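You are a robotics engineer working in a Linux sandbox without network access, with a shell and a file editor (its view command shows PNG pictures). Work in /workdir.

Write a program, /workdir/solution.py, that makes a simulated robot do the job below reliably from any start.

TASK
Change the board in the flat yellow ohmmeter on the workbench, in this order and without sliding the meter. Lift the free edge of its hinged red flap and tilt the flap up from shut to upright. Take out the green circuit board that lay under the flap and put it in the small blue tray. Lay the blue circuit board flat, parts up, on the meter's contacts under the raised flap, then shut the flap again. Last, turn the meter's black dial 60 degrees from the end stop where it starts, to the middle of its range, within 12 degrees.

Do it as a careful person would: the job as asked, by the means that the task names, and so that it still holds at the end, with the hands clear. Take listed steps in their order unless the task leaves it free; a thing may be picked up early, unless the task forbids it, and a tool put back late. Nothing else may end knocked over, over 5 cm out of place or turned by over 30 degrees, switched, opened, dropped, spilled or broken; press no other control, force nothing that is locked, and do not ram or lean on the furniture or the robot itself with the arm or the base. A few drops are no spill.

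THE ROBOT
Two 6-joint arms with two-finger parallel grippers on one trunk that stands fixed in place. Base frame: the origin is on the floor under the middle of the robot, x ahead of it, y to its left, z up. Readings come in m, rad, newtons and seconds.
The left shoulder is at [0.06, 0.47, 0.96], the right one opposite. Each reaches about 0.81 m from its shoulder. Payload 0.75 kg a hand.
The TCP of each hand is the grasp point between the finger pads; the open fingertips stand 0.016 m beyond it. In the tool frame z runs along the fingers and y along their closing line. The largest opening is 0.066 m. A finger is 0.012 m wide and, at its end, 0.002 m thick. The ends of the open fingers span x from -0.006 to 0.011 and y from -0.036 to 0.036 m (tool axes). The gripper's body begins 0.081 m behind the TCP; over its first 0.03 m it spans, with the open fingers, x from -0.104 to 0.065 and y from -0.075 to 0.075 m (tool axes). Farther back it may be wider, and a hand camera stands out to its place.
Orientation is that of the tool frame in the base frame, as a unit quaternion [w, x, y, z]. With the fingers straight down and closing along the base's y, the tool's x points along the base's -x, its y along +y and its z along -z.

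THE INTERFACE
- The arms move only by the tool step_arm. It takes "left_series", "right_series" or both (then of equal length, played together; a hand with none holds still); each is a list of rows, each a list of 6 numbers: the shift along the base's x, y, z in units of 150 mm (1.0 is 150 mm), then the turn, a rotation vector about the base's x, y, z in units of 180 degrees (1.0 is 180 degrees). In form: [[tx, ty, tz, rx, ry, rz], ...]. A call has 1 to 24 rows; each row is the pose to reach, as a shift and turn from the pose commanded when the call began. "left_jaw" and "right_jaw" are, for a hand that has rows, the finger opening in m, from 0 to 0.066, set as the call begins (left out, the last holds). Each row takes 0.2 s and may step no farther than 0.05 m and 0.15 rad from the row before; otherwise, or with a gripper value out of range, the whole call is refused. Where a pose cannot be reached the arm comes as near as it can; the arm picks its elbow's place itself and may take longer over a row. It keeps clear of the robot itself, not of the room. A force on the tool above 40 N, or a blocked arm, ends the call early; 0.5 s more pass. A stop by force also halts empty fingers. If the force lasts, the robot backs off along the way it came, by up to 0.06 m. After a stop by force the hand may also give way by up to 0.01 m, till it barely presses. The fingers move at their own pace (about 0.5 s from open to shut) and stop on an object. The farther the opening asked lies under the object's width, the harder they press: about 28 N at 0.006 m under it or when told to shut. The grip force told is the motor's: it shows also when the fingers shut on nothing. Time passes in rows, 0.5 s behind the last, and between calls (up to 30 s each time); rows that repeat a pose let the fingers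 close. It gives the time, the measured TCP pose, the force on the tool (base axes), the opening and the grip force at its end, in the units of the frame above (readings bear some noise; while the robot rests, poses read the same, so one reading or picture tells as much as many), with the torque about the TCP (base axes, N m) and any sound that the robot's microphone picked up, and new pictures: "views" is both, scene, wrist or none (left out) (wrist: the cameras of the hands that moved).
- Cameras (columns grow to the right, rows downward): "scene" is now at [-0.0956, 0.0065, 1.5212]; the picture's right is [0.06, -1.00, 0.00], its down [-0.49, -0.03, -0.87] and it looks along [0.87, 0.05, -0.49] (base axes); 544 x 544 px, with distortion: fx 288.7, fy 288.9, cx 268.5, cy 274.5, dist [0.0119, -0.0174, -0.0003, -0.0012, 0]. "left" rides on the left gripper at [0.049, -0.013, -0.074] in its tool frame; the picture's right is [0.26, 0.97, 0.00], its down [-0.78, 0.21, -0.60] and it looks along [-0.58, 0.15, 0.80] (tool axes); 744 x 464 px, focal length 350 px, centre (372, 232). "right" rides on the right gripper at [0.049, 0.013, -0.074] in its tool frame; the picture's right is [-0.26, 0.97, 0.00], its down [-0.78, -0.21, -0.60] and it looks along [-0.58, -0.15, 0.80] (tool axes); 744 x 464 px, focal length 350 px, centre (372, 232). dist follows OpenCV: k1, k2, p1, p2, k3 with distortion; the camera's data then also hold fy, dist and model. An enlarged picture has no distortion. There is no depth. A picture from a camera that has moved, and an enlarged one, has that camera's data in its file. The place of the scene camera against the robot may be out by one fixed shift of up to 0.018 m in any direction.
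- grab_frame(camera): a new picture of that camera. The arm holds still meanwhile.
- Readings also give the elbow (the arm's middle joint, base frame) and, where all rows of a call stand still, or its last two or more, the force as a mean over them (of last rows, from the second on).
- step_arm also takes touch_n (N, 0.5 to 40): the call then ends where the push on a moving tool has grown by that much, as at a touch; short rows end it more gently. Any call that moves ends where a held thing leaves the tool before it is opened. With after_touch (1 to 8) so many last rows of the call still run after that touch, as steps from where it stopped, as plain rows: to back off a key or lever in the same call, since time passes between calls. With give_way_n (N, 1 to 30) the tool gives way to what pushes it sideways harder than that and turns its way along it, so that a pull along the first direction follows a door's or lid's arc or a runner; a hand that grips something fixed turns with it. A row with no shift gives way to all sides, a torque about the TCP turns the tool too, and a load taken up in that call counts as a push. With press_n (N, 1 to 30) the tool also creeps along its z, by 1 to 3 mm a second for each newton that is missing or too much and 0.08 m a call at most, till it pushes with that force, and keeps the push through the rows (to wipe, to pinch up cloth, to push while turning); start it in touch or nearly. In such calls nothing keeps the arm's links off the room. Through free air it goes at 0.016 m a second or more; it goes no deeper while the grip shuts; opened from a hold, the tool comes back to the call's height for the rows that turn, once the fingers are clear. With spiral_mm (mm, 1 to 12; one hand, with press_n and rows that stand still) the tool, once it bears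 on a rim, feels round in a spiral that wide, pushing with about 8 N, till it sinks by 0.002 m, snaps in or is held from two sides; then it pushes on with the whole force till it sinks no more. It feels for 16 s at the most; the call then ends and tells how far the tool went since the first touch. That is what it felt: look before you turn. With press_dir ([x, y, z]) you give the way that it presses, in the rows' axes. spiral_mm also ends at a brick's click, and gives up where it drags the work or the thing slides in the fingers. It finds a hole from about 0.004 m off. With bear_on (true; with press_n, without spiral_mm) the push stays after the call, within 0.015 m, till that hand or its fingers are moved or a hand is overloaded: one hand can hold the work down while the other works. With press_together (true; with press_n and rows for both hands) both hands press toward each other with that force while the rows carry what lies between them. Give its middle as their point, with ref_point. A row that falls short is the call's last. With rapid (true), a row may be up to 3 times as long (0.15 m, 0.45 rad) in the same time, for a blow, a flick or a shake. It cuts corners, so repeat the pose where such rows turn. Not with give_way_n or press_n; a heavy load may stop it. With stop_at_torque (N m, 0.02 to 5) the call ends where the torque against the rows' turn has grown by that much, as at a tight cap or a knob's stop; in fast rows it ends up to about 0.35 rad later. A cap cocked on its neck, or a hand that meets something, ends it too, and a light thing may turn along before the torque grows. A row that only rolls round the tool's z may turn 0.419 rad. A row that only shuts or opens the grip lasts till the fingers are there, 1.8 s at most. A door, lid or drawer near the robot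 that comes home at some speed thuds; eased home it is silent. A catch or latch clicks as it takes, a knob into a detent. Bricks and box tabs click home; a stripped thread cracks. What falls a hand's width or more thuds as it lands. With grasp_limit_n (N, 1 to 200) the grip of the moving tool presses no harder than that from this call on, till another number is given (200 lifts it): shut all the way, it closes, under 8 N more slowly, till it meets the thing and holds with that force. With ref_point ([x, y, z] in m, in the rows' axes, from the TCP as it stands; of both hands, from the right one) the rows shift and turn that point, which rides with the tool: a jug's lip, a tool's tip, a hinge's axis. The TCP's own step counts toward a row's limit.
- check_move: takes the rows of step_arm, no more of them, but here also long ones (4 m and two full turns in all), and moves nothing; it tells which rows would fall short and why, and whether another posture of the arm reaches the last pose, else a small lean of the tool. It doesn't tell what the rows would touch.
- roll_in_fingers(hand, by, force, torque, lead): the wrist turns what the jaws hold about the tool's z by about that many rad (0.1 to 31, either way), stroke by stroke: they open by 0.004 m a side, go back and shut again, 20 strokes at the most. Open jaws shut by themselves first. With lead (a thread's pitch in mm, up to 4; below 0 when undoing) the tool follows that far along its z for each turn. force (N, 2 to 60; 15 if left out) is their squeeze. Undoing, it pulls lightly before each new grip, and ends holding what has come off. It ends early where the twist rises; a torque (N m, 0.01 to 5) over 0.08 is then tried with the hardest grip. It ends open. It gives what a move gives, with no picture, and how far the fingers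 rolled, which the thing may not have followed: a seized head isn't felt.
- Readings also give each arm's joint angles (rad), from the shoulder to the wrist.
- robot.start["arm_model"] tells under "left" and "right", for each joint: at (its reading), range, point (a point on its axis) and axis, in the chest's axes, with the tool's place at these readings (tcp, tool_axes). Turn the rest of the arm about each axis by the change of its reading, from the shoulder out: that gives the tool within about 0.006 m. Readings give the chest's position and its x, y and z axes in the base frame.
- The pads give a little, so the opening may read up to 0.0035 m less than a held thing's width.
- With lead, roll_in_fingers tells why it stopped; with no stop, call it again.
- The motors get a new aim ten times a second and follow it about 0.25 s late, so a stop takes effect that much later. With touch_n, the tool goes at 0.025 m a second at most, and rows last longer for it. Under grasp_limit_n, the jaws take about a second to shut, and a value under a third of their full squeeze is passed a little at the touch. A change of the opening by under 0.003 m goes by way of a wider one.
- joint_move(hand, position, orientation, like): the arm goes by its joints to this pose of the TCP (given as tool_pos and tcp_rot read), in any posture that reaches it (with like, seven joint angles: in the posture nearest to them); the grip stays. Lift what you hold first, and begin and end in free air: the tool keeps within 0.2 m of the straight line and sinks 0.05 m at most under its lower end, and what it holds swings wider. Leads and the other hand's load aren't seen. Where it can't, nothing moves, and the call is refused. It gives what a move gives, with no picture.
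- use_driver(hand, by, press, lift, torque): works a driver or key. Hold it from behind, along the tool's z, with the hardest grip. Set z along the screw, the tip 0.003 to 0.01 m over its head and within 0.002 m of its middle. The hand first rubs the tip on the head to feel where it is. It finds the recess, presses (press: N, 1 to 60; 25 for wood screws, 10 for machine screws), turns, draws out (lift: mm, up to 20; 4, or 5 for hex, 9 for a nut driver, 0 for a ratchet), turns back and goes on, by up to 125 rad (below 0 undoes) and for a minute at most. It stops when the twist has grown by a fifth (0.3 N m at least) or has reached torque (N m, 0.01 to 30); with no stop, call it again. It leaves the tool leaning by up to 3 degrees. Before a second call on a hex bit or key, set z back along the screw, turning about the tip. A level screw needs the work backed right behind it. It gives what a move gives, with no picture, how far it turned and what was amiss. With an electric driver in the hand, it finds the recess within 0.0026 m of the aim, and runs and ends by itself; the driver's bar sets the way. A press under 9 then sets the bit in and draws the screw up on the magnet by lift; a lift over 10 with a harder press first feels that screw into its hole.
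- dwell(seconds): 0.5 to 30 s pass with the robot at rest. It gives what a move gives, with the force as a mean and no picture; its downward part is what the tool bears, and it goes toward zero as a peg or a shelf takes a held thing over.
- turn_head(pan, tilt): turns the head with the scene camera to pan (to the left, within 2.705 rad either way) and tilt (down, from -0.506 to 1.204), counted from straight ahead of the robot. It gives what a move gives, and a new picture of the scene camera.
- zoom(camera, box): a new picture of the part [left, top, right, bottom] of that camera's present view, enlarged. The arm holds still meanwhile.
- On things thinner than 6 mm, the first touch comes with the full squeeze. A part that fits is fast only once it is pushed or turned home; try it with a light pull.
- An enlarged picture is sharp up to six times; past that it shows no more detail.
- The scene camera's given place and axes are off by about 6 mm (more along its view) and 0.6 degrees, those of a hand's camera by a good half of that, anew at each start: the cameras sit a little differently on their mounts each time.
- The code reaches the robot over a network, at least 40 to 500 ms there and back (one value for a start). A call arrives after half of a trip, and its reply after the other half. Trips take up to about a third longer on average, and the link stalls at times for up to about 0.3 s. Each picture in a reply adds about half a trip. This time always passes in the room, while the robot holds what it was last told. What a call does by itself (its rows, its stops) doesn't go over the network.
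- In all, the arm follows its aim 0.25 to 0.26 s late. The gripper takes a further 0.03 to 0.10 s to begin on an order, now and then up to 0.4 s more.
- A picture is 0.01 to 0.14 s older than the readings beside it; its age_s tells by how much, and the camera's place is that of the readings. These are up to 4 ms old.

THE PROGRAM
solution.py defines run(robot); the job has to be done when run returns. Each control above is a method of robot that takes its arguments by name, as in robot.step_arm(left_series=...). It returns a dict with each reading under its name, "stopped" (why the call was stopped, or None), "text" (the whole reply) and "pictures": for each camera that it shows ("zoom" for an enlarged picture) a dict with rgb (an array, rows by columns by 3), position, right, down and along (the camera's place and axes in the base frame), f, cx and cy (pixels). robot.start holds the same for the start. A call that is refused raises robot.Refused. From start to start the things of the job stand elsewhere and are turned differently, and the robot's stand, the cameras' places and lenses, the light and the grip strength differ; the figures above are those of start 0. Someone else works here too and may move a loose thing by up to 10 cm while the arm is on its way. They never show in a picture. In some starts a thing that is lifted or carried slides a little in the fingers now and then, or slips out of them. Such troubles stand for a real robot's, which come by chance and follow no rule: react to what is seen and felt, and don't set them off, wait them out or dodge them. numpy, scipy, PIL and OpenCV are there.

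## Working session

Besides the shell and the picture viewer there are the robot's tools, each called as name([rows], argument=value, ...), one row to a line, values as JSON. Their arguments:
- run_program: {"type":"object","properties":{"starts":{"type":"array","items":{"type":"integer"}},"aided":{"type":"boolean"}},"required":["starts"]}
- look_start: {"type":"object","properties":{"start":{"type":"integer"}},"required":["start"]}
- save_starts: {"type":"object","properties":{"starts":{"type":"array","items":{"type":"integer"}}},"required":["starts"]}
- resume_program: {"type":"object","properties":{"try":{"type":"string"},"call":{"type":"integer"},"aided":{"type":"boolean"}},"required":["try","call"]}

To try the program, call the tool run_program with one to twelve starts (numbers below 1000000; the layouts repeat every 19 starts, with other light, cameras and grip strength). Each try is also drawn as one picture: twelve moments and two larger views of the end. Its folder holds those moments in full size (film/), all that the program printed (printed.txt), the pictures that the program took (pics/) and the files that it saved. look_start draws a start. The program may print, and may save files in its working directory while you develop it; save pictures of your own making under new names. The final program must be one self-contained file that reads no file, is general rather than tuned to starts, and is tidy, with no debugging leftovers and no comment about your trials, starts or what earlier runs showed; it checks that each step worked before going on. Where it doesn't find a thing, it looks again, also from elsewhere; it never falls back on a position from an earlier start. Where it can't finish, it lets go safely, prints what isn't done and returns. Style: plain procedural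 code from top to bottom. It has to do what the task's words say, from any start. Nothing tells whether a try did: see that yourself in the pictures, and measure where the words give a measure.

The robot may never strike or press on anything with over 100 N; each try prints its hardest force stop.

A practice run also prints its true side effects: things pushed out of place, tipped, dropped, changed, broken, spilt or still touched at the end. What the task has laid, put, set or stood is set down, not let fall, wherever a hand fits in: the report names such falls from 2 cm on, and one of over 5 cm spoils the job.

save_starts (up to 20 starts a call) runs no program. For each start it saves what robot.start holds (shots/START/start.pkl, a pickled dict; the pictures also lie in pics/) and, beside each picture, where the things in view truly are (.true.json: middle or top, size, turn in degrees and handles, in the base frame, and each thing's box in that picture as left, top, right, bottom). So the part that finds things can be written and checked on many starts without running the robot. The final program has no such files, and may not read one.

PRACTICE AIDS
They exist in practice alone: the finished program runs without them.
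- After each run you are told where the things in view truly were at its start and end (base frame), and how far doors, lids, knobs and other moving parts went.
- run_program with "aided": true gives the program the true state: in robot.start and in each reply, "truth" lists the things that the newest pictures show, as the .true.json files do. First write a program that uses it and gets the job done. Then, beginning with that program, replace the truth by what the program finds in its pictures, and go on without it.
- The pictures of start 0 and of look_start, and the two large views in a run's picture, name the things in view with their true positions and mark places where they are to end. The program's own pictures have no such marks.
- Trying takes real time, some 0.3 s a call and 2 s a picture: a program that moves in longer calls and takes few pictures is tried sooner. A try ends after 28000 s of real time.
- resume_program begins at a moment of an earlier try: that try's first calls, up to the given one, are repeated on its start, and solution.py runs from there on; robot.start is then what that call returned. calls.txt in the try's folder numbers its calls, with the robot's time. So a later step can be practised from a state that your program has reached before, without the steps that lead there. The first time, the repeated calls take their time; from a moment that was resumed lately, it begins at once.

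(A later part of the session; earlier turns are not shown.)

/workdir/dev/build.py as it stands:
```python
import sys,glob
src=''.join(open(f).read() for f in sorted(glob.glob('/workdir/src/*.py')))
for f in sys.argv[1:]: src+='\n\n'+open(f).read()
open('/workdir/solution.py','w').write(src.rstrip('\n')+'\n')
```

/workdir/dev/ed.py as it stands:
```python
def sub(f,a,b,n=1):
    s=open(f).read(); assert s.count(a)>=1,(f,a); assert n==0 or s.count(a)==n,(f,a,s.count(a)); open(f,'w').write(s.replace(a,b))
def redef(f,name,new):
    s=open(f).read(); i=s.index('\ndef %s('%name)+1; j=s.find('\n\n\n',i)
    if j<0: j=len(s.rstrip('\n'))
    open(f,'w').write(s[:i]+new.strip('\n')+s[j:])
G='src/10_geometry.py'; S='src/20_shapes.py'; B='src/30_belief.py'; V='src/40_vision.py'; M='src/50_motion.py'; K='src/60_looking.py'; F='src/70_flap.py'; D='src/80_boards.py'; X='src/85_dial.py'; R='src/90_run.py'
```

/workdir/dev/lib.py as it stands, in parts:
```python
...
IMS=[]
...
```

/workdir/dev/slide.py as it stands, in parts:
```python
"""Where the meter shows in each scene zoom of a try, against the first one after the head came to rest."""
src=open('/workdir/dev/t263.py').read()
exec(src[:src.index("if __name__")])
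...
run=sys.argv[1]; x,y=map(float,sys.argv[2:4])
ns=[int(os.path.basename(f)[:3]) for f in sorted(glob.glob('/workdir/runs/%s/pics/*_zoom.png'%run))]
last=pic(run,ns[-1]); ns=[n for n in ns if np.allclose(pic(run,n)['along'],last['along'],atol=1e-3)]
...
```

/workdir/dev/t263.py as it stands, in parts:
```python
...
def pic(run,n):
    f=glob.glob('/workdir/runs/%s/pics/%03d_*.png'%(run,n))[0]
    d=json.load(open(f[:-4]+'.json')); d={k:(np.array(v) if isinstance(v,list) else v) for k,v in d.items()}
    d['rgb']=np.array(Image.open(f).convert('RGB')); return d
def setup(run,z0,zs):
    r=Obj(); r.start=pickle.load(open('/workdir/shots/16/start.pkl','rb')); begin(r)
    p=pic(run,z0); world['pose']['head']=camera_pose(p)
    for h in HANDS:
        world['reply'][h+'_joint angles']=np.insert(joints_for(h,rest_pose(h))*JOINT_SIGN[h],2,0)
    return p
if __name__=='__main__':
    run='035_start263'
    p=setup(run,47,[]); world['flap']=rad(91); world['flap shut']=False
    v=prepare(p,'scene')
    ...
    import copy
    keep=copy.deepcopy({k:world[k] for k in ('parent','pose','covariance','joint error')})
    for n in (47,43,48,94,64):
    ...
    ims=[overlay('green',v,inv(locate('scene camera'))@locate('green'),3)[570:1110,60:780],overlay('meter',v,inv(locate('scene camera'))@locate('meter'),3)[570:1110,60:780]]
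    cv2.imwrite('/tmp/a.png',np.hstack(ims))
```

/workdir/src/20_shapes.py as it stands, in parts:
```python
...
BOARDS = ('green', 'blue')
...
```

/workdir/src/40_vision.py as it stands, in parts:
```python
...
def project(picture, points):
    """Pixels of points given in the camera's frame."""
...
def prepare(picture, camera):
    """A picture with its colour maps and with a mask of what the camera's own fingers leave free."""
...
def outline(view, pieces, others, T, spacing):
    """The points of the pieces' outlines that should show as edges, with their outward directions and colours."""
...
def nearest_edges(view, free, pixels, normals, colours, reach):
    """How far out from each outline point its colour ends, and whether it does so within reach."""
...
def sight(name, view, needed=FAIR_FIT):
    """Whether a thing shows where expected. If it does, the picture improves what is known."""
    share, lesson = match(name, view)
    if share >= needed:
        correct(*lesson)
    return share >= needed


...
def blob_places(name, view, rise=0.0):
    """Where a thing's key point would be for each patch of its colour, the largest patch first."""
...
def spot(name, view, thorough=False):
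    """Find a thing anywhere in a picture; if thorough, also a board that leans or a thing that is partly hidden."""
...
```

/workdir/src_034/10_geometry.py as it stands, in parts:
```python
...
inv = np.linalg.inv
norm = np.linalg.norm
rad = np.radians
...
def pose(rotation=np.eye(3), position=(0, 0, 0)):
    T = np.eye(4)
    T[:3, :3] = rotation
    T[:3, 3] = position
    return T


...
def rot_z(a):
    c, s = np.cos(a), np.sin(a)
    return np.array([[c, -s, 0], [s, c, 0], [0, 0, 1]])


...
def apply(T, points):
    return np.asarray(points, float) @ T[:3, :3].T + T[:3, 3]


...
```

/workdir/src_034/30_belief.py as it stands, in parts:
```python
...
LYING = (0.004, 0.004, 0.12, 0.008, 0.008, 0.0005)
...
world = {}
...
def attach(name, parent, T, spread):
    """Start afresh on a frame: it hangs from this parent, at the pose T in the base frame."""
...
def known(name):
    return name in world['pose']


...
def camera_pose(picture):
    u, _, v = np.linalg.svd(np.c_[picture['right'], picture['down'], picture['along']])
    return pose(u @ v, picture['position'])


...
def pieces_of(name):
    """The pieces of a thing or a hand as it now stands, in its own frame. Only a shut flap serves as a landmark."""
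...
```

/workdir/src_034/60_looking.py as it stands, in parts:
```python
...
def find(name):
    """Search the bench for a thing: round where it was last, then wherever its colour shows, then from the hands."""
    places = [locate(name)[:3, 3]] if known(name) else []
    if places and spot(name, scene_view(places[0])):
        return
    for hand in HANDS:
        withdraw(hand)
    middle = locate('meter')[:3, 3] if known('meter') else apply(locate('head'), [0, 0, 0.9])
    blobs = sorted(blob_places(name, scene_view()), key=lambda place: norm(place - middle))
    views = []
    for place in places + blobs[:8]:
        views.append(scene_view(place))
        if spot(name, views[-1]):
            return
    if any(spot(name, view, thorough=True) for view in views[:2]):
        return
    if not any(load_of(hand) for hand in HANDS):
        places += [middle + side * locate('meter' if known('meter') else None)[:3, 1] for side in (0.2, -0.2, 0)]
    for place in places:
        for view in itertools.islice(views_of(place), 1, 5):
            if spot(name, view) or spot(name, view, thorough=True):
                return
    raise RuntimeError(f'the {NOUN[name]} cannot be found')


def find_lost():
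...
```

View /tmp/d.png

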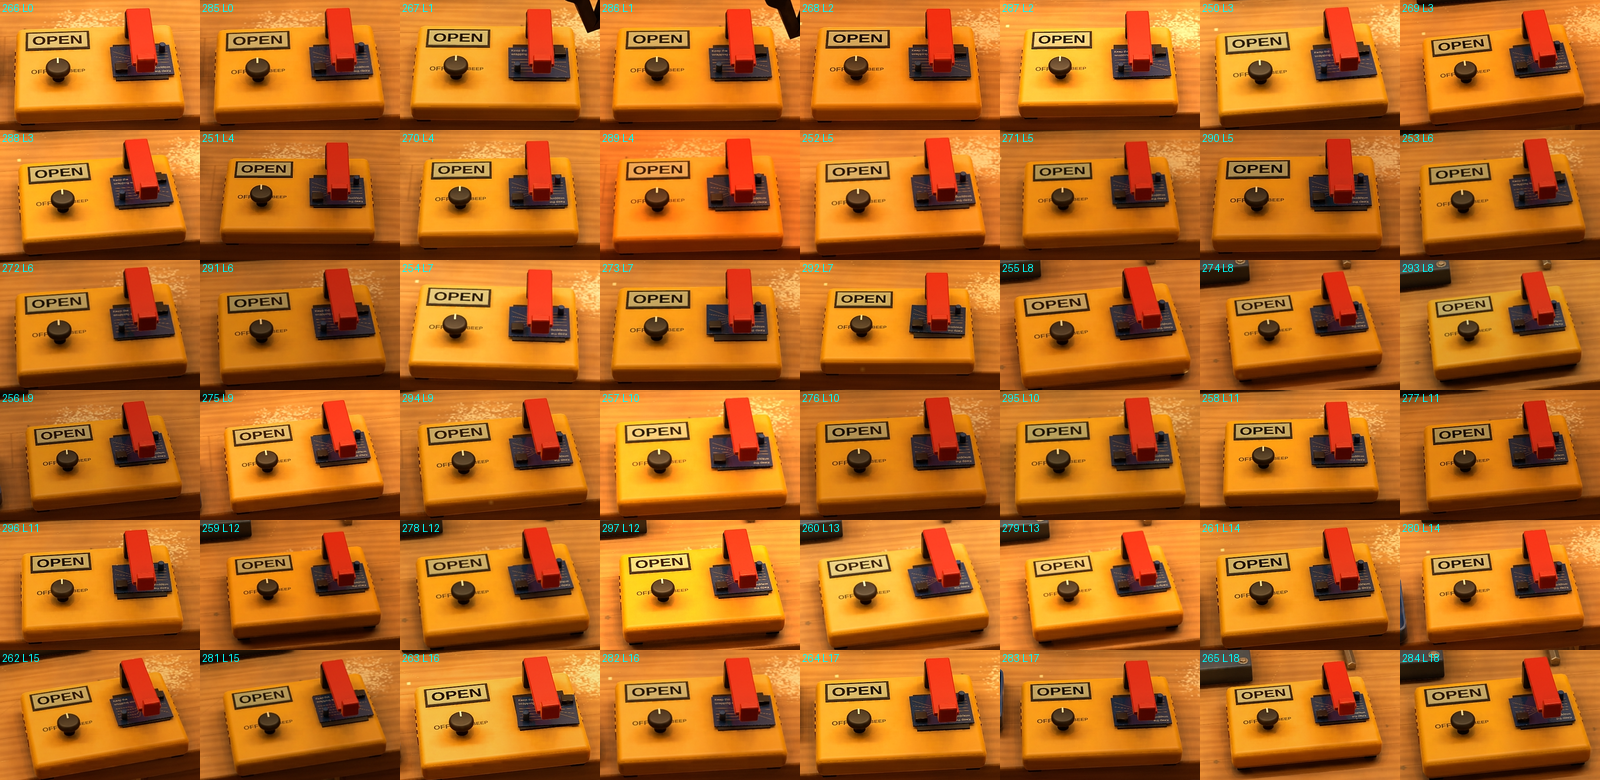

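View /tmp/m.png

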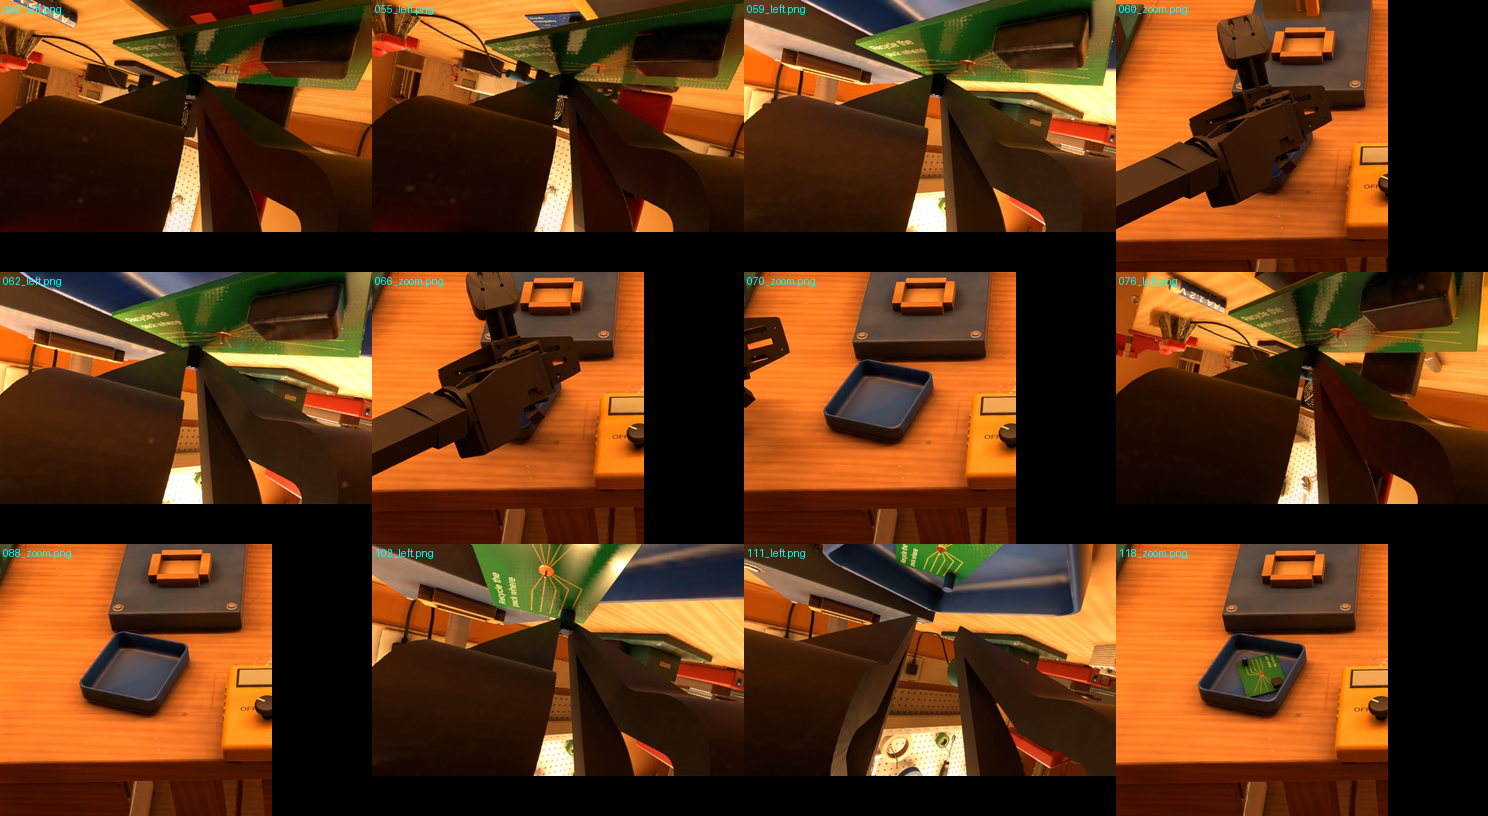

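```bash
cd /workdir && cat > dev/t289.py <<'E'
src=open('/workdir/dev/t263.py').read()
exec(src[:src.index("if __name__")])
import copy
run='039_start289'
setup(run,70,[]); world['flap']=rad(92); world['flap shut']=False
attach('meter','bench',pose(rot_z(0),(0.608,0.01,0.8)),np.array(LYING))
v=prepare(pic(run,36),'scene'); sight('meter',v); sight('meter',v)
attach('tray','bench',pose(rot_z(rad(162)),(0.686,0.218,0.8)),np.array(LYING))
keep=copy.deepcopy({k:world[k] for k in ('parent','pose','covariance','joint error')})
ims=[]
for n in (12,70,88):
    v=prepare(pic(run,n),'scene')
    world.update(copy.deepcopy(keep)); print(n,'places',[p*1000 for p in blob_places('tray',v)],'spot',spot('tray',v))
    world.update(copy.deepcopy(keep)); print(n,'sight',sight('tray',v))
    ims.append(np.hstack([IMS[-1],cv2.cvtColor((v['maps']['blue']*255).astype(np.uint8),cv2.COLOR_GRAY2BGR)]))
cv2.imwrite('/tmp/a.png',cv2.resize(np.hstack(ims[1:]),None,fx=.7,fy=.7,interpolation=cv2.INTER_AREA))
E
python3 dev/t289.py; sed -n 36,62p runs/039_start289/calls.txt | tr '\n' ';'
```

```text
  meter  scene camera  share 0.65 surprise 1.0 [ -0.8   1.3  -0.  -12.6 -10.5  -2.1]
  meter  scene camera  share 0.66 surprise 0.1 [ 0.2 -0.2  0.1 -0.  -0.   0. ]
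12 places [] spot False
  tray   scene camera  share 0.00 surprise 0.0 [0. 0. 0. 0. 0. 0.]
12 sight False
  tray   scene camera  share 0.59 surprise 1.3 [ 4.   7.9  1.9  1.   0.8 -0.5]
70 places [array([690.1, 217.6, 811.3])] spot False
  tray   scene camera  share 0.60 surprise 1.5 [ 3.5  7.7  6.5  7.   4.  -0.5]
70 sight True
  tray   scene camera  share 0.60 surprise 1.4 [ 0.3 -9.1 -4.1  0.3  0.3  0.3]
88 places [array([690. , 217.7, 811.3])] spot True
  tray   scene camera  share 0.60 surprise 1.5 [0.7 8.3 2.5 7.6 4.5 0.1]
88 sight True
36 91.3 s step_arm;37 93.2 s step_arm;38 95.1 s step_arm;39 96.3 s step_arm;40 103.1 s step_arm;41 104.2 s joint_move;42 105.8 s step_arm;43 106.9 s step_arm;44 115.1 s step_arm;45 117.2 s step_arm;46 118.3 s step_arm;47 148.9 s zoom;48 150.4 s step_arm;49 151.1 s zoom;50 151.8 s zoom;51 152.4 s grab_frame;52 153.1 s zoom;53 153.8 s zoom;54 154.4 s zoom;55 158.8 s step_arm;56 159.2 s zoom;57 164.1 s step_arm;58 200.1 s step_arm;59 203.6 s step_arm;60 204.8 s step_arm;61 207.8 s step_arm;62 210.7 s step_arm;
```

View /tmp/a.png

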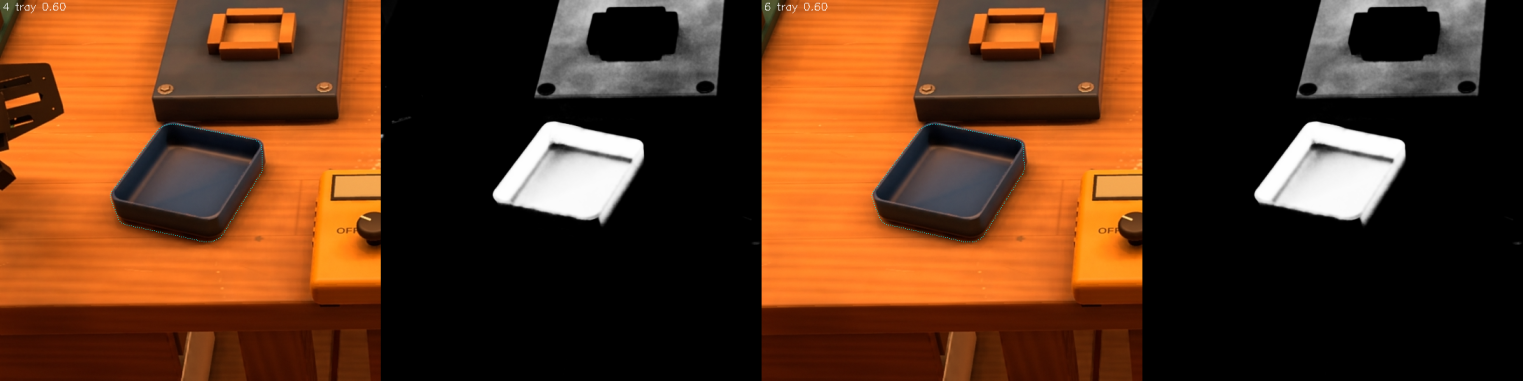

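```bash
cd /workdir && cat > dev/trays.py <<'E'
src=open('/workdir/dev/t263.py').read()
exec(src[:src.index("if __name__")])
import copy,os
LAST={}
def trace(kind,name,view,T,share,surprise,step): LAST['T']=T; LAST['share']=share
TR={0:(.661,.14,-165),1:(.183,.733,48),2:(.664,.188,-152),3:(.624,.131,136),4:(.686,.218,162),5:(.646,.19,-76),6:(.659,.231,52),7:(.588,.208,90),8:(.614,.212,24),9:(.6,.095,-171),10:(.641,.141,-93),11:(.604,.2,59),12:(.612,.22,-177),13:(.615,.114,173),14:(.596,.098,93),15:(.677,.149,-174),16:(.615,.086,20),17:(.659,.113,-90),18:(.685,.185,25)}
def cases():
    for r in sorted(glob.glob('/workdir/runs/03[4579]_start*')):
        run=os.path.basename(r); s=int(run.split('start')[1]); x,y,a=TR[s%19]
        ns=[int(os.path.basename(f)[:3]) for f in sorted(glob.glob(r+'/pics/*_zoom.png'))]
        def off(n):
            p=pic(run,n); return norm(project(p,apply(inv(camera_pose(p)),np.array([x,y,.81])))-272)
        for n in (min([n for n in ns if n<20],key=off),ns[-3]):
            yield run,n,pose(rot_z(rad(a)),(x,y,.8))
def draw(v,T):
    P,N,C=outline(v,pieces_of('tray'),[],T,4); px=project(v,apply(T,P))
    miss,found=nearest_edges(v,v['free'],px,N,C,3)
    c=px.mean(0).astype(int); im=cv2.resize(v['rgb'][c[1]-100:c[1]+100,c[0]-125:c[0]+125],None,fx=2,fy=2,interpolation=cv2.INTER_CUBIC)[...,::-1].copy()
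    for u,m,f,col in zip((px-c+(125,100)+.5)*2,miss,found,C):
        cv2.circle(im,(int(u[0]),int(u[1])),2 if col=='dark' else 1,(0,255,0) if f and abs(m)<1.3 else (0,255,255) if f else (255,0,255),-1)
    return im
if __name__=='__main__':
    res=[]
    for run,n,T in cases():
        v=prepare(setup(run,n,[]),'scene'); attach('tray','bench',T,np.array(LYING))
        sight('tray',v,0.3); sight('tray',v,0.3); res.append((LAST['share'],run,n,draw(v,LAST['T'])))
    res.sort(key=lambda e:e[0]); print(' '.join('%.2f'%e[0] for e in res)); print([e[1:3] for e in res[:6]])
    cv2.imwrite('/tmp/a.png',np.vstack([np.hstack([e[3] for e in res[j:j+3]]) for j in (0,3)]))
E
python3 dev/trays.py
```

```text
0.66 0.67 0.68 0.69 0.69 0.69 0.69 0.70 0.70 0.70 0.70 0.70 0.71 0.71 0.71 0.73 0.74 0.75 0.77 0.77 0.77 0.77 0.77 0.78 0.78 0.78 0.78 0.78 0.78 0.79 0.79 0.79 0.79 0.79 0.79 0.79 0.79 0.79 0.79 0.79 0.80 0.80 0.80 0.81 0.81 0.81 0.81 0.82 0.82 0.82 0.82 0.83 0.83 0.83 0.83 0.84 0.84 0.84 0.85 0.86 0.86 0.86 0.87 0.87 0.88 0.88 0.88 0.89 0.89 0.89 0.89 0.89 0.90 0.90 0.91 0.91 0.91 0.92 0.92 0.92 0.92 0.92 0.93 0.93 0.93 0.93 0.93 0.93 0.93 0.93 0.93 0.93 0.94 0.94 0.94 0.94
[('039_start286', 10), ('039_start286', 148), ('034_start254', 10), ('039_start289', 10), ('039_start289', 169), ('039_start295', 132)]
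```

View /tmp/a.png

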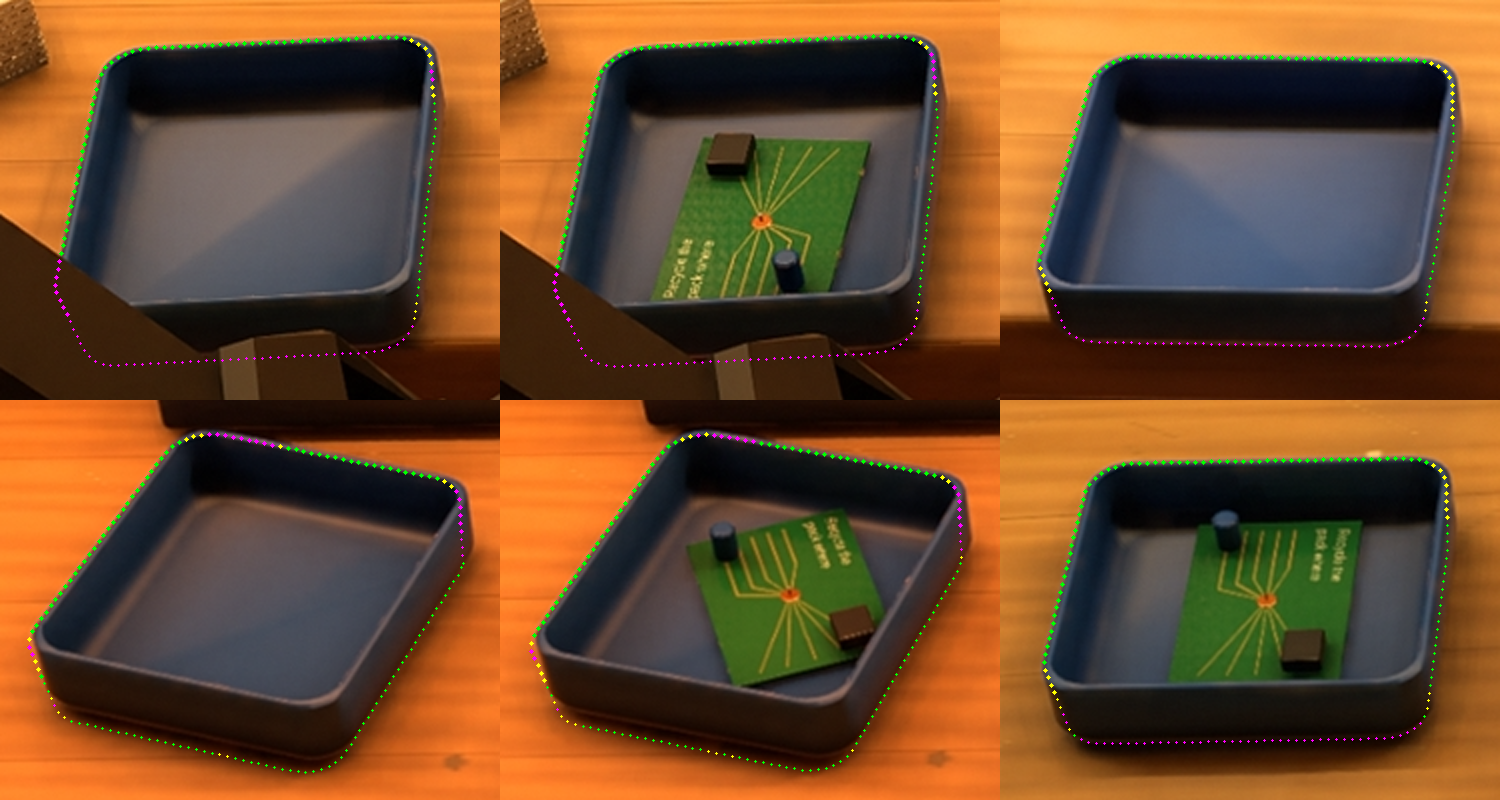

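```bash
cd /workdir && python3 - <<'E'
exec(open('dev/ed.py').read())
sub(K,"""            if spot(name, view) or spot(name, view, thorough=True):
                return
    raise""","""            if spot(name, view) or spot(name, view, thorough=True):
                return
            if name not in BOARDS and known(name) and sight(name, view):
                return
    raise""")
E
python3 dev/build.py dev/tail.py dev/full.py; cat dev/full.py; grep -n "kind *== *'move'" -A8 dev/tail.py | cut -c1-220; for r in runs/031_start21[2-7] runs/036_*; do echo $r; sed -n '/SNAP step4/,$p' $r/log.txt | grep move | sed -e 's/ dq .* F / F /' -e 's/  */ /g' | tail -4 | head -2| cut -c1-120; done
```

```text
body=run
def run(robot): devrun(robot,body)
21:    elif kind=='move':
22-        hand,q=a; r=world['reply']
23-        log('move',hand,'at',locate(hand)[:3,3]*1000,'miss',(tool_pose(hand,joint_readings(hand))[:3,3]-tool_pose(hand,q)[:3,3])*1000,'dq',(joint_readings(hand)-q)*1000,'F',r[hand+'_contact_force'],'open',r[hand+'_ope
24-    elif kind=='stop': log('STOP',a[0],a[1]['stopped'],a[1]['text'][:300]); print('STOP',DEV['n'],a[1]['stopped'])
25-    elif kind=='flap': log('  flap share %.2f angle %.1f edge %.1f'%(a[1],np.degrees(a[2]),a[3]))
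26-    elif kind=='dial': log('  dial max %.0f med %.0f conc %.2f angle %.1f'%(a[1].max(),np.median(a[1]),abs(a[2]),np.degrees(np.angle(a[2]))))
27-    elif kind=='done': snap('step%d'%a[0])
28-    else: log(kind,*a)
29-class Rec:
runs/031_start212
[114] move left at [584.9 -32.9 852.4] miss [ 0.6 -0.8 -0.1] F [-16.2, 22.6, 4.3] open 0.0436
[116] move left at [585.5 -31.7 854.1] miss [-1.7 -2.5 1.7] F [-24.4, 17.1, 6.4] open 0.0272
runs/031_start213
[88] move left at [579.2 60.8 856. ] miss [-0.7 -0.5 1.2] F [-18.2, 17.9, 2.3] open 0.044
[90] move left at [581.3 61.4 857.1] miss [ 0.9 -0.7 2.5] F [-19.0, 10.4, 2.4] open 0.0272
runs/031_start214
[97] move left at [579.9 22.4 855.1] miss [ 0.9 1.3 -0.5] F [-17.4, 19.6, 3.5] open 0.0439
[99] move left at [581. 23. 855.6] miss [ 0.3 -0. -0.1] F [-23.1, 14.8, 3.2] open 0.0267
runs/031_start215
[98] move left at [589.7 -12.3 851. ] miss [ 0.2 1.9 -0.5] F [-20.3, 25.4, 4.6] open 0.0437
[100] move left at [596. -9.2 852.1] miss [4.3 2.2 0.6] F [-25.8, 17.9, 5.3] open 0.0271
runs/031_start216
[101] move left at [585.5 53.5 852.6] miss [ 0.8 -0.5 -0.3] F [-20.3, 20.4, 2.6] open 0.0435
[103] move left at [584.9 57.1 851.7] miss [-0.7 1.9 -1.3] F [-24.6, 13.8, 0.3] open 0.0269
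runs/031_start217
[113] move right at [616.1 -66. 851.5] miss [ 0.3 -0.6 0.8] F [-14.8, -10.3, 6.2] open 0.0439
[115] move right at [616.4 -62.6 850.8] miss [ 0.6 0.7 -0. ] F [-17.2, -20.8, 4.2] open 0.0269
runs/036_start263
[132] move right at [577.2 -47. 853.2] miss [ 0. 0.7 -1.6] F [-12.3, -12.3, 4.9] open 0.0443
[134] move right at [577.5 -45.4 854.9] miss [0.4 0.4 0.1] F [-16.8, -21.2, 3.1] open 0.0269
runs/036_start268
[96] move left at [584.8 30.3 853.8] miss [-0.9 0.3 -0.1] F [-17.2, 19.2, 1.8] open 0.0437
[98] move left at [588.4 33. 853.7] miss [ 1.1 1. -0.2] F [-20.9, 11.6, 3.0] open 0.0273
```

run_program(starts=[290,284])

```text
start 290: the program ran to its end; ended at 256 s after 110 calls; force stops 0; side effects: none; picture: runs/040_start290/film.png
truly, at the start (base frame, m): ohmmeter clamp middle [0.6, -0.074, 0.871], turned to -0.0 degrees (shut 0.0, open 100.0); circuit board middle [0.608, -0.074, 0.84], turned 90.0 degrees; parts tray middle [0.646, 0.19, 0.812], turned -76.0 degrees; circuit board middle [0.698, -0.229, 0.806], turned 12.0 degrees; ohmmeter range dial middle [0.586, 0.021, 0.846], turned to -0.0 degrees (shut 0.0, open 120.0); ohmmeter middle [0.608, -0.024, 0.833], turned -90.0 degrees; battery middle [0.59, -0.244, 0.807], turned 180.0 degrees
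truly, at the end (base frame, m): ohmmeter clamp middle [0.6, -0.074, 0.871], turned to -0.0 degrees (shut 0.0, open 100.0); circuit board middle [0.653, 0.191, 0.81], turned -165.0 degrees; parts tray middle [0.646, 0.19, 0.812], turned -76.0 degrees; circuit board middle [0.609, -0.074, 0.84], turned 90.0 degrees; ohmmeter contacts top [0.609, -0.075, 0.834], turned -91.0 degrees; ohmmeter range dial middle [0.588, 0.021, 0.846], turned to 59.1 degrees (shut 0.0, open 120.0); hand brush middle [0.615, -0.68, 0.839], turned 93.0 degrees
truly, parts that move: ohmmeter clamp turns from 0 (shut) to 100 (open) degrees: -0 at the start, -0 to 92.7 on the way, -0 at the end; ohmmeter range dial turns from 0 (shut) to 120 (open) degrees: -0 at the start, -0 to 59.1 on the way, 59.1 at the end; pillar drill chuck guard turns from 0 (shut) to 120 (open) degrees: 0 at the start, 0 to 0 on the way, 0 at the end; pillar drill switch turns from 0 (shut) to 50 (open) degrees: -0 at the start, -0 to -0 on the way, -0 at the end; pillar drill chuck turns from 0 (shut) to 360 (open) degrees: 0 at the start, 0 to 0 on the way, 0 at the end; pillar drill quill slides from 0 (shut) to 60 (open) mm: -0 at the start, -0 to -0 on the way, -0 at the end; pillar drill feed lever turns from 0 (shut) to 90 (open) degrees: -0 at the start, -0 to -0 on the way, -0 at the end; workshop bench third drawer slides from 0 (shut) to 330 (open) mm: 0 at the start, 0 to 0 on the way, 0 at the end
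The board is changed and the dial is set.
calls 110 cpu 37

start 284: the program ran to its end; ended at 322 s after 142 calls; force stops 0; side effects: none; picture: runs/040_start284/film.png
truly, at the start (base frame, m): ohmmeter clamp middle [0.66, -0.16, 0.871], turned to -0.0 degrees (shut 0.0, open 100.0); circuit board middle [0.668, -0.16, 0.84], turned 90.0 degrees; parts tray middle [0.685, 0.185, 0.812], turned 25.0 degrees; circuit board middle [0.642, -0.261, 0.806], turned 103.0 degrees; ohmmeter range dial middle [0.646, -0.065, 0.846], turned to -0.0 degrees (shut 0.0, open 120.0); battery middle [0.651, -0.33, 0.807], turned 180.0 degrees; ohmmeter middle [0.668, -0.11, 0.833], turned -90.0 degrees
truly, at the end (base frame, m): ohmmeter clamp middle [0.658, -0.16, 0.871], turned to -0.0 degrees (shut 0.0, open 100.0); circuit board middle [0.685, 0.181, 0.81], turned 114.0 degrees; parts tray middle [0.685, 0.185, 0.812], turned 25.0 degrees; circuit board middle [0.663, -0.16, 0.84], turned 92.0 degrees; ohmmeter range dial middle [0.642, -0.066, 0.846], turned to 63.2 degrees (shut 0.0, open 120.0); hand brush middle [0.615, -0.68, 0.839], turned 93.0 degrees
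truly, parts that move: ohmmeter clamp turns from 0 (shut) to 100 (open) degrees: -0 at the start, -0 to 92.6 on the way, -0 at the end; ohmmeter range dial turns from 0 (shut) to 120 (open) degrees: -0 at the start, -0 to 63.3 on the way, 63.2 at the end; pillar drill chuck guard turns from 0 (shut) to 120 (open) degrees: 0 at the start, 0 to 0 on the way, 0 at the end; pillar drill switch turns from 0 (shut) to 50 (open) degrees: -0 at the start, -0 to -0 on the way, -0 at the end; pillar drill chuck turns from 0 (shut) to 360 (open) degrees: 0 at the start, 0 to 0 on the way, 0 at the end; pillar drill quill slides from 0 (shut) to 60 (open) mm: -0 at the start, -0 to -0 on the way, -0 at the end; pillar drill feed lever turns from 0 (shut) to 90 (open) degrees: -0 at the start, -0 to -0 on the way, -0 at the end; soldering station temperature dial turns from 0 (shut) to 180 (open) degrees: 0 at the start, 0 to 0 on the way, 0 at the end
The board is changed and the dial is set.
calls 142 cpu 40
```

```bash
cd /workdir && for r in runs/040_*; do echo $r; sed -n '/SNAP step4/,/SNAP step5/p' $r/log.txt | grep 'move\|sight meter [lr]\|dial' | sed -e 's/  */ /g' -e 's/camera//' | cut -c1-170; done; sed -n 29,60p dev/tail.py | cut -c1-200; ls runs/*/calls.pkl | wc -l
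```

```text
runs/040_start284
[91] move right at [ 275.7 -531.4 1120.7] miss [-1. -1.7 4.2] dq [-11.1 -1.9 -12.3 3.1 8.7 -8.8] F [10.7, -3.4, 8.2] open 0.066
[92] dial max 210 med 60 conc 1.00 angle 60.8
[94] move right at [597.4 -77.3 883.8] miss [-2.2 0.9 -0.5] dq [ 2.4 -4.1 12.1 -26.8 -9.1 34.9] F [-13.4, -14.2, 4.1] open 0.066
[96] move right at [620.9 -67.8 866. ] miss [-0.9 2.1 -0.2] dq [ 0.9 0.8 -1.3 15.1 -6.2 -9.8] F [-16.3, -14.6, 5.1] open 0.0439
[98] move right at [636.2 -63.1 854. ] miss [-0.5 1.3 -0.1] dq [ 1. 2.1 -6.8 24.1 4.5 -16.4] F [-17.8, -16.4, 5.1] open 0.0439
[100] move right at [636.8 -62.4 854.3] miss [0.3 0.9 0.2] dq [ 0.4 4.4 -10. 6.1 3.3 -0.7] F [-22.3, -23.2, 4.1] open 0.0269
[102] move right at [595.4 -65.3 879.6] miss [-1.3 -2.9 -3.7] dq [ 0.6 -0.5 13.1 -11.4 4.8 12.2] F [19.7, 22.3, -6.0] open 0.0441
[104] move right at [ 274.8 -529.2 1119.3] miss [-1.8 0.5 2.8] dq [ -1.3 -13.1 0.6 1.5 -1.3 2.2] F [0.1, 0.5, 7.1] open 0.0657
[105] dial max 214 med 60 conc 1.00 angle 40.9
[107] move right at [599.8 -74.1 878.7] miss [ 0.8 3.5 -5.7] dq [ 5.1 20.3 -21. 5.1 9.8 -4.3] F [-12.8, -12.7, 6.4] open 0.0657
[109] move right at [621.3 -68.8 863.5] miss [-0.2 0.5 -2.7] dq [ 0.1 5.8 -5.1 15.1 1.6 -14.5] F [-16.2, -16.0, 4.2] open 0.044
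[111] move right at [636. -65.7 852.6] miss [-0.3 -1.8 -1.6] dq [ -2.9 -1.5 3.1 23.6 2.1 -22.6] F [-17.3, -15.4, 5.3] open 0.044
[112] move right at [621.8 -66.4 862.8] miss [ 0.2 3. -3.5] dq [ 1.1 11.3 -7.5 -5.1 -10.6 4.3] F [17.9, 17.5, -8.4] open 0.044
[113] move right at [635.3 -62.8 853.7] miss [-1.2 1. -0.5] dq [ 1.1 -0.5 0.1 16.6 0.1 -15.6] F [-17.7, -16.4, 6.0] open 0.044
[115] move right at [634.6 -62. 853.1] miss [-1.7 0.7 -1.1] dq [ 1.9 -5.7 15.1 -6.5 -7.8 7.1] F [-22.9, -23.1, 4.3] open 0.027
[117] move right at [597.3 -62.9 882.6] miss [ 1.3 -1.5 0.6] dq [ -1.8 -0.5 2.6 -10.9 -0.8 11.8] F [21.0, 22.7, -5.3] open 0.044
[119] move right at [ 274.6 -529.3 1117.8] miss [-2. 0.5 1.4] dq [ 1.3 -16. 7.7 -1.7 -7.4 0.8] F [-0.3, 0.5, 7.1] open 0.0661
[120] dial max 217 med 59 conc 1.00 angle 20.6
[122] move right at [597.3 -80.6 878.8] miss [-0.8 -3. -5.6] dq [-3.9 2. 11.4 -2.7 -5.9 -0.3] F [-12.7, -12.6, 6.1] open 0.0661
[124] move right at [622.9 -70.8 865.6] miss [ 2.4 -1.6 -0.6] dq [ -5.1 4.4 -8. 19.6 0.4 -17.9] F [-16.2, -15.1, 5.6] open 0.0443
[126] move right at [634.9 -61.6 855. ] miss [-0.4 2.2 0.7] dq [ 2.9 3. -9.1 13.7 5.3 -8.7] F [-16.7, -16.9, 6.4] open 0.0443
[127] move right at [620.8 -71.1 865.2] miss [ 0.2 -1.6 -1.3] dq [ -2. -1.6 12.1 -39.8 -10.8 42.1] F [18.6, 16.3, -9.4] open 0.0443
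[128] move right at [634.1 -65.7 854.2] miss [-1.3 -1.8 -0.2] dq [ 0.9 -6. 10.9 -12.3 4.3 20.3] F [-16.9, -16.2, 5.0] open 0.0443
[129] move right at [621.3 -65.8 868.2] miss [0.9 3.5 1.9] dq [ 2. 5.4 -13.9 10.2 -1.8 -7.9] F [18.3, 17.8, -9.3] open 0.0443
[130] move right at [635.6 -64.6 851.6] miss [ 0.3 -0.6 -2.8] dq [ 0.9 6. -3.1 -12.3 5.3 13.3] F [-17.8, -16.1, 5.9] open 0.0443
[132] move right at [632.3 -64. 849.5] miss [-2.8 -1.4 -4.9] dq [2. 1.2 7. 7.3 9.1 1.4] F [-20.9, -23.9, 3.3] open 0.0268
[134] move right at [592.9 -63.4 882.3] miss [-0.1 -0.3 1.5] dq [ 1. 2.3 -12.5 12.9 15.4 -6.4] F [20.5, 22.4, -6.8] open 0.0441
[136] move right at [ 275. -528.9 1117.2] miss [-1.7 0.8 0.7] dq [ -4.3 -12.8 7.4 6.6 -6. -12.3] F [-0.6, 0.8, 7.6] open 0.0661
[137] dial max 215 med 60 conc 1.00 angle -3.8
runs/040_start290
[91] move right at [ 277.9 -512.6 1119.7] miss [-2.7 -0.1 3.2] dq [ -3. -13.4 -0.7 0.7 3.1 5.4] F [9.7, -1.8, 7.9] open 0.066
[92] dial max 184 med 51 conc 1.00 angle 59.8
[93] move left at [542.5 22.8 887.1] miss [-2.4 -3. -2.1] dq [-5.9 6.5 -7. -3.9 4.8 -0.1] F [-12.1, 16.2, 2.9] open 0.0659
[95] move left at [565.9 23.6 866.8] miss [ 0.2 1.4 -1.3] dq [ 2.9 -2.1 6.7 -3.8 -4.6 4.5] F [-15.7, 16.5, 3.5] open 0.0442
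[97] move left at [579.6 21.8 854.5] miss [0.1 1.9 0.4] dq [ 1.6 -5.6 9.6 4.3 -1.3 -5.3] F [-17.2, 20.2, 2.9] open 0.0442
[98] move left at [566. 25.3 865.1] miss [ 0.5 2.9 -3.2] dq [ 1.2 1.5 8.1 13.2 1.5 -13. ] F [18.8, -23.1, -5.6] open 0.0442
[99] move left at [578.6 19.1 854.8] miss [-0.8 -0.7 0.7] dq [-0.4 -2.6 1.6 -6.7 -1.3 2.7] F [-17.7, 20.6, 2.8] open 0.0442
[101] move left at [581.4 20.1 853.7] miss [ 0.3 -1.7 -0.4] dq [ -1.9 8.2 -15.8 7.6 7.5 -4.2] F [-23.0, 13.2, 2.9] open 0.0273
[103] move left at [571.2 52.9 889.7] miss [ 0.3 -1.8 -0.1] dq [ -2.8 7.9 -17.7 15.8 11.4 -9.7] F [21.5, -14.6, -5.3] open 0.0443
[104] move left at [ 281.8 494.8 1119.6] miss [-1.6 0.3 3.2] dq [-0.7 -8.2 -4.3 3. 3.9 -3.5] F [9.9, 1.8, 5.0] open 0.0659
[105] dial max 183 med 50 conc 1.00 angle 1.2
class Rec:
    def __init__(s,r): s.r=r; s.start=r.start; s.Refused=r.Refused
    def __getattr__(s,k):
        def f(**a):
            o=getattr(s.r,k)(**a); DEV['n']+=1; DEV['log'].append((k,a,o))
            for l in o['text'].split('\n'):
                if any(w in l for w in('sound','left the','slip','itself','short')): log('TEXT',l)
            return o
        return f
def show():
    log(*['%s@%s %s y%d t%d'%(n,world['parent'][n],np.round(locate(n)[:3,3]*1000).astype(int),np.degrees(bearing(locate(n)[:3,0])),np.degrees(np.arccos(min(1,locate(n)[2,2])))) for n in THINGS if know
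def snap(tag):
    show(); log('SNAP',tag); pickle.dump((DEV['n'],{k:v for k,v in world.items() if k!='robot'}),open('snap_%s.pkl'%tag,'wb'))
def restore(robot,path):
    DEV['n'],w=pickle.load(open(path,'rb')); world.clear(); world.update(w); world['robot']=robot
def devrun(robot,body):
    robot=Rec(robot)
    try: body(robot)
    finally:
        pickle.dump((robot.start,DEV['log']),open('calls.pkl','wb')); print('calls',DEV['n'],'cpu',round(time.process_time()))
90
```

```bash
cd /workdir; ls; ls dev | head -80; wc -l src/*.py; ls runs | tail -20
```

```text
cases
dev
pics
runs
shots
solution.py
src
src_020
src_025
src_026
src_034
start0
base0.py
base1.py
build.py
c1.py
c2.py
c3.py
c4.py
c5.py
c6.py
c7.py
c8.py
c9.py
chip.py
collect.py
d116.py
d137.py
d64.py
d65.py
d88.py
data.py
drop.py
dump.py
e1.py
e2.py
e3.py
e4.py
e5.py
ed.py
f1.py
f2.py
final.py
final_026.py
final_034.py
final_037.py
final_038.py
fit0.pkl
fit1.pkl
full.py
hyst.py
kin.py
layouts.py
lg.sh
lib.py
model.py
mont.py
moved.py
p1.py
p2.py
p3.py
p4.py
p5.py
p6.py
p7.py
plot.py
replay.py
s1.py
s2.py
s4.py
s5.py
slide.py
sm.sh
t1.py
t2.py
t263.py
t263b.py
t263c.py
t277.py
t289.py
t3.py
t4.py
t5.py
t6.py
t7.py
tail.py
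tr.py
trays.py
u1.py
u2.py
u3.py
v1.py
  122 src/10_geometry.py
  116 src/20_shapes.py
  136 src/30_belief.py
  390 src/40_vision.py
  314 src/50_motion.py
  190 src/60_looking.py
   75 src/70_flap.py
  317 src/80_boards.py
   54 src/85_dial.py
   74 src/90_run.py
 1788 total
037_start280
037_start281
037_start282
037_start283
037_start284
037_start285
039_start286
039_start287
039_start288
039_start289
039_start290
039_start291
039_start292
039_start293
039_start294
039_start295
039_start296
039_start297
040_start284
040_start290
```

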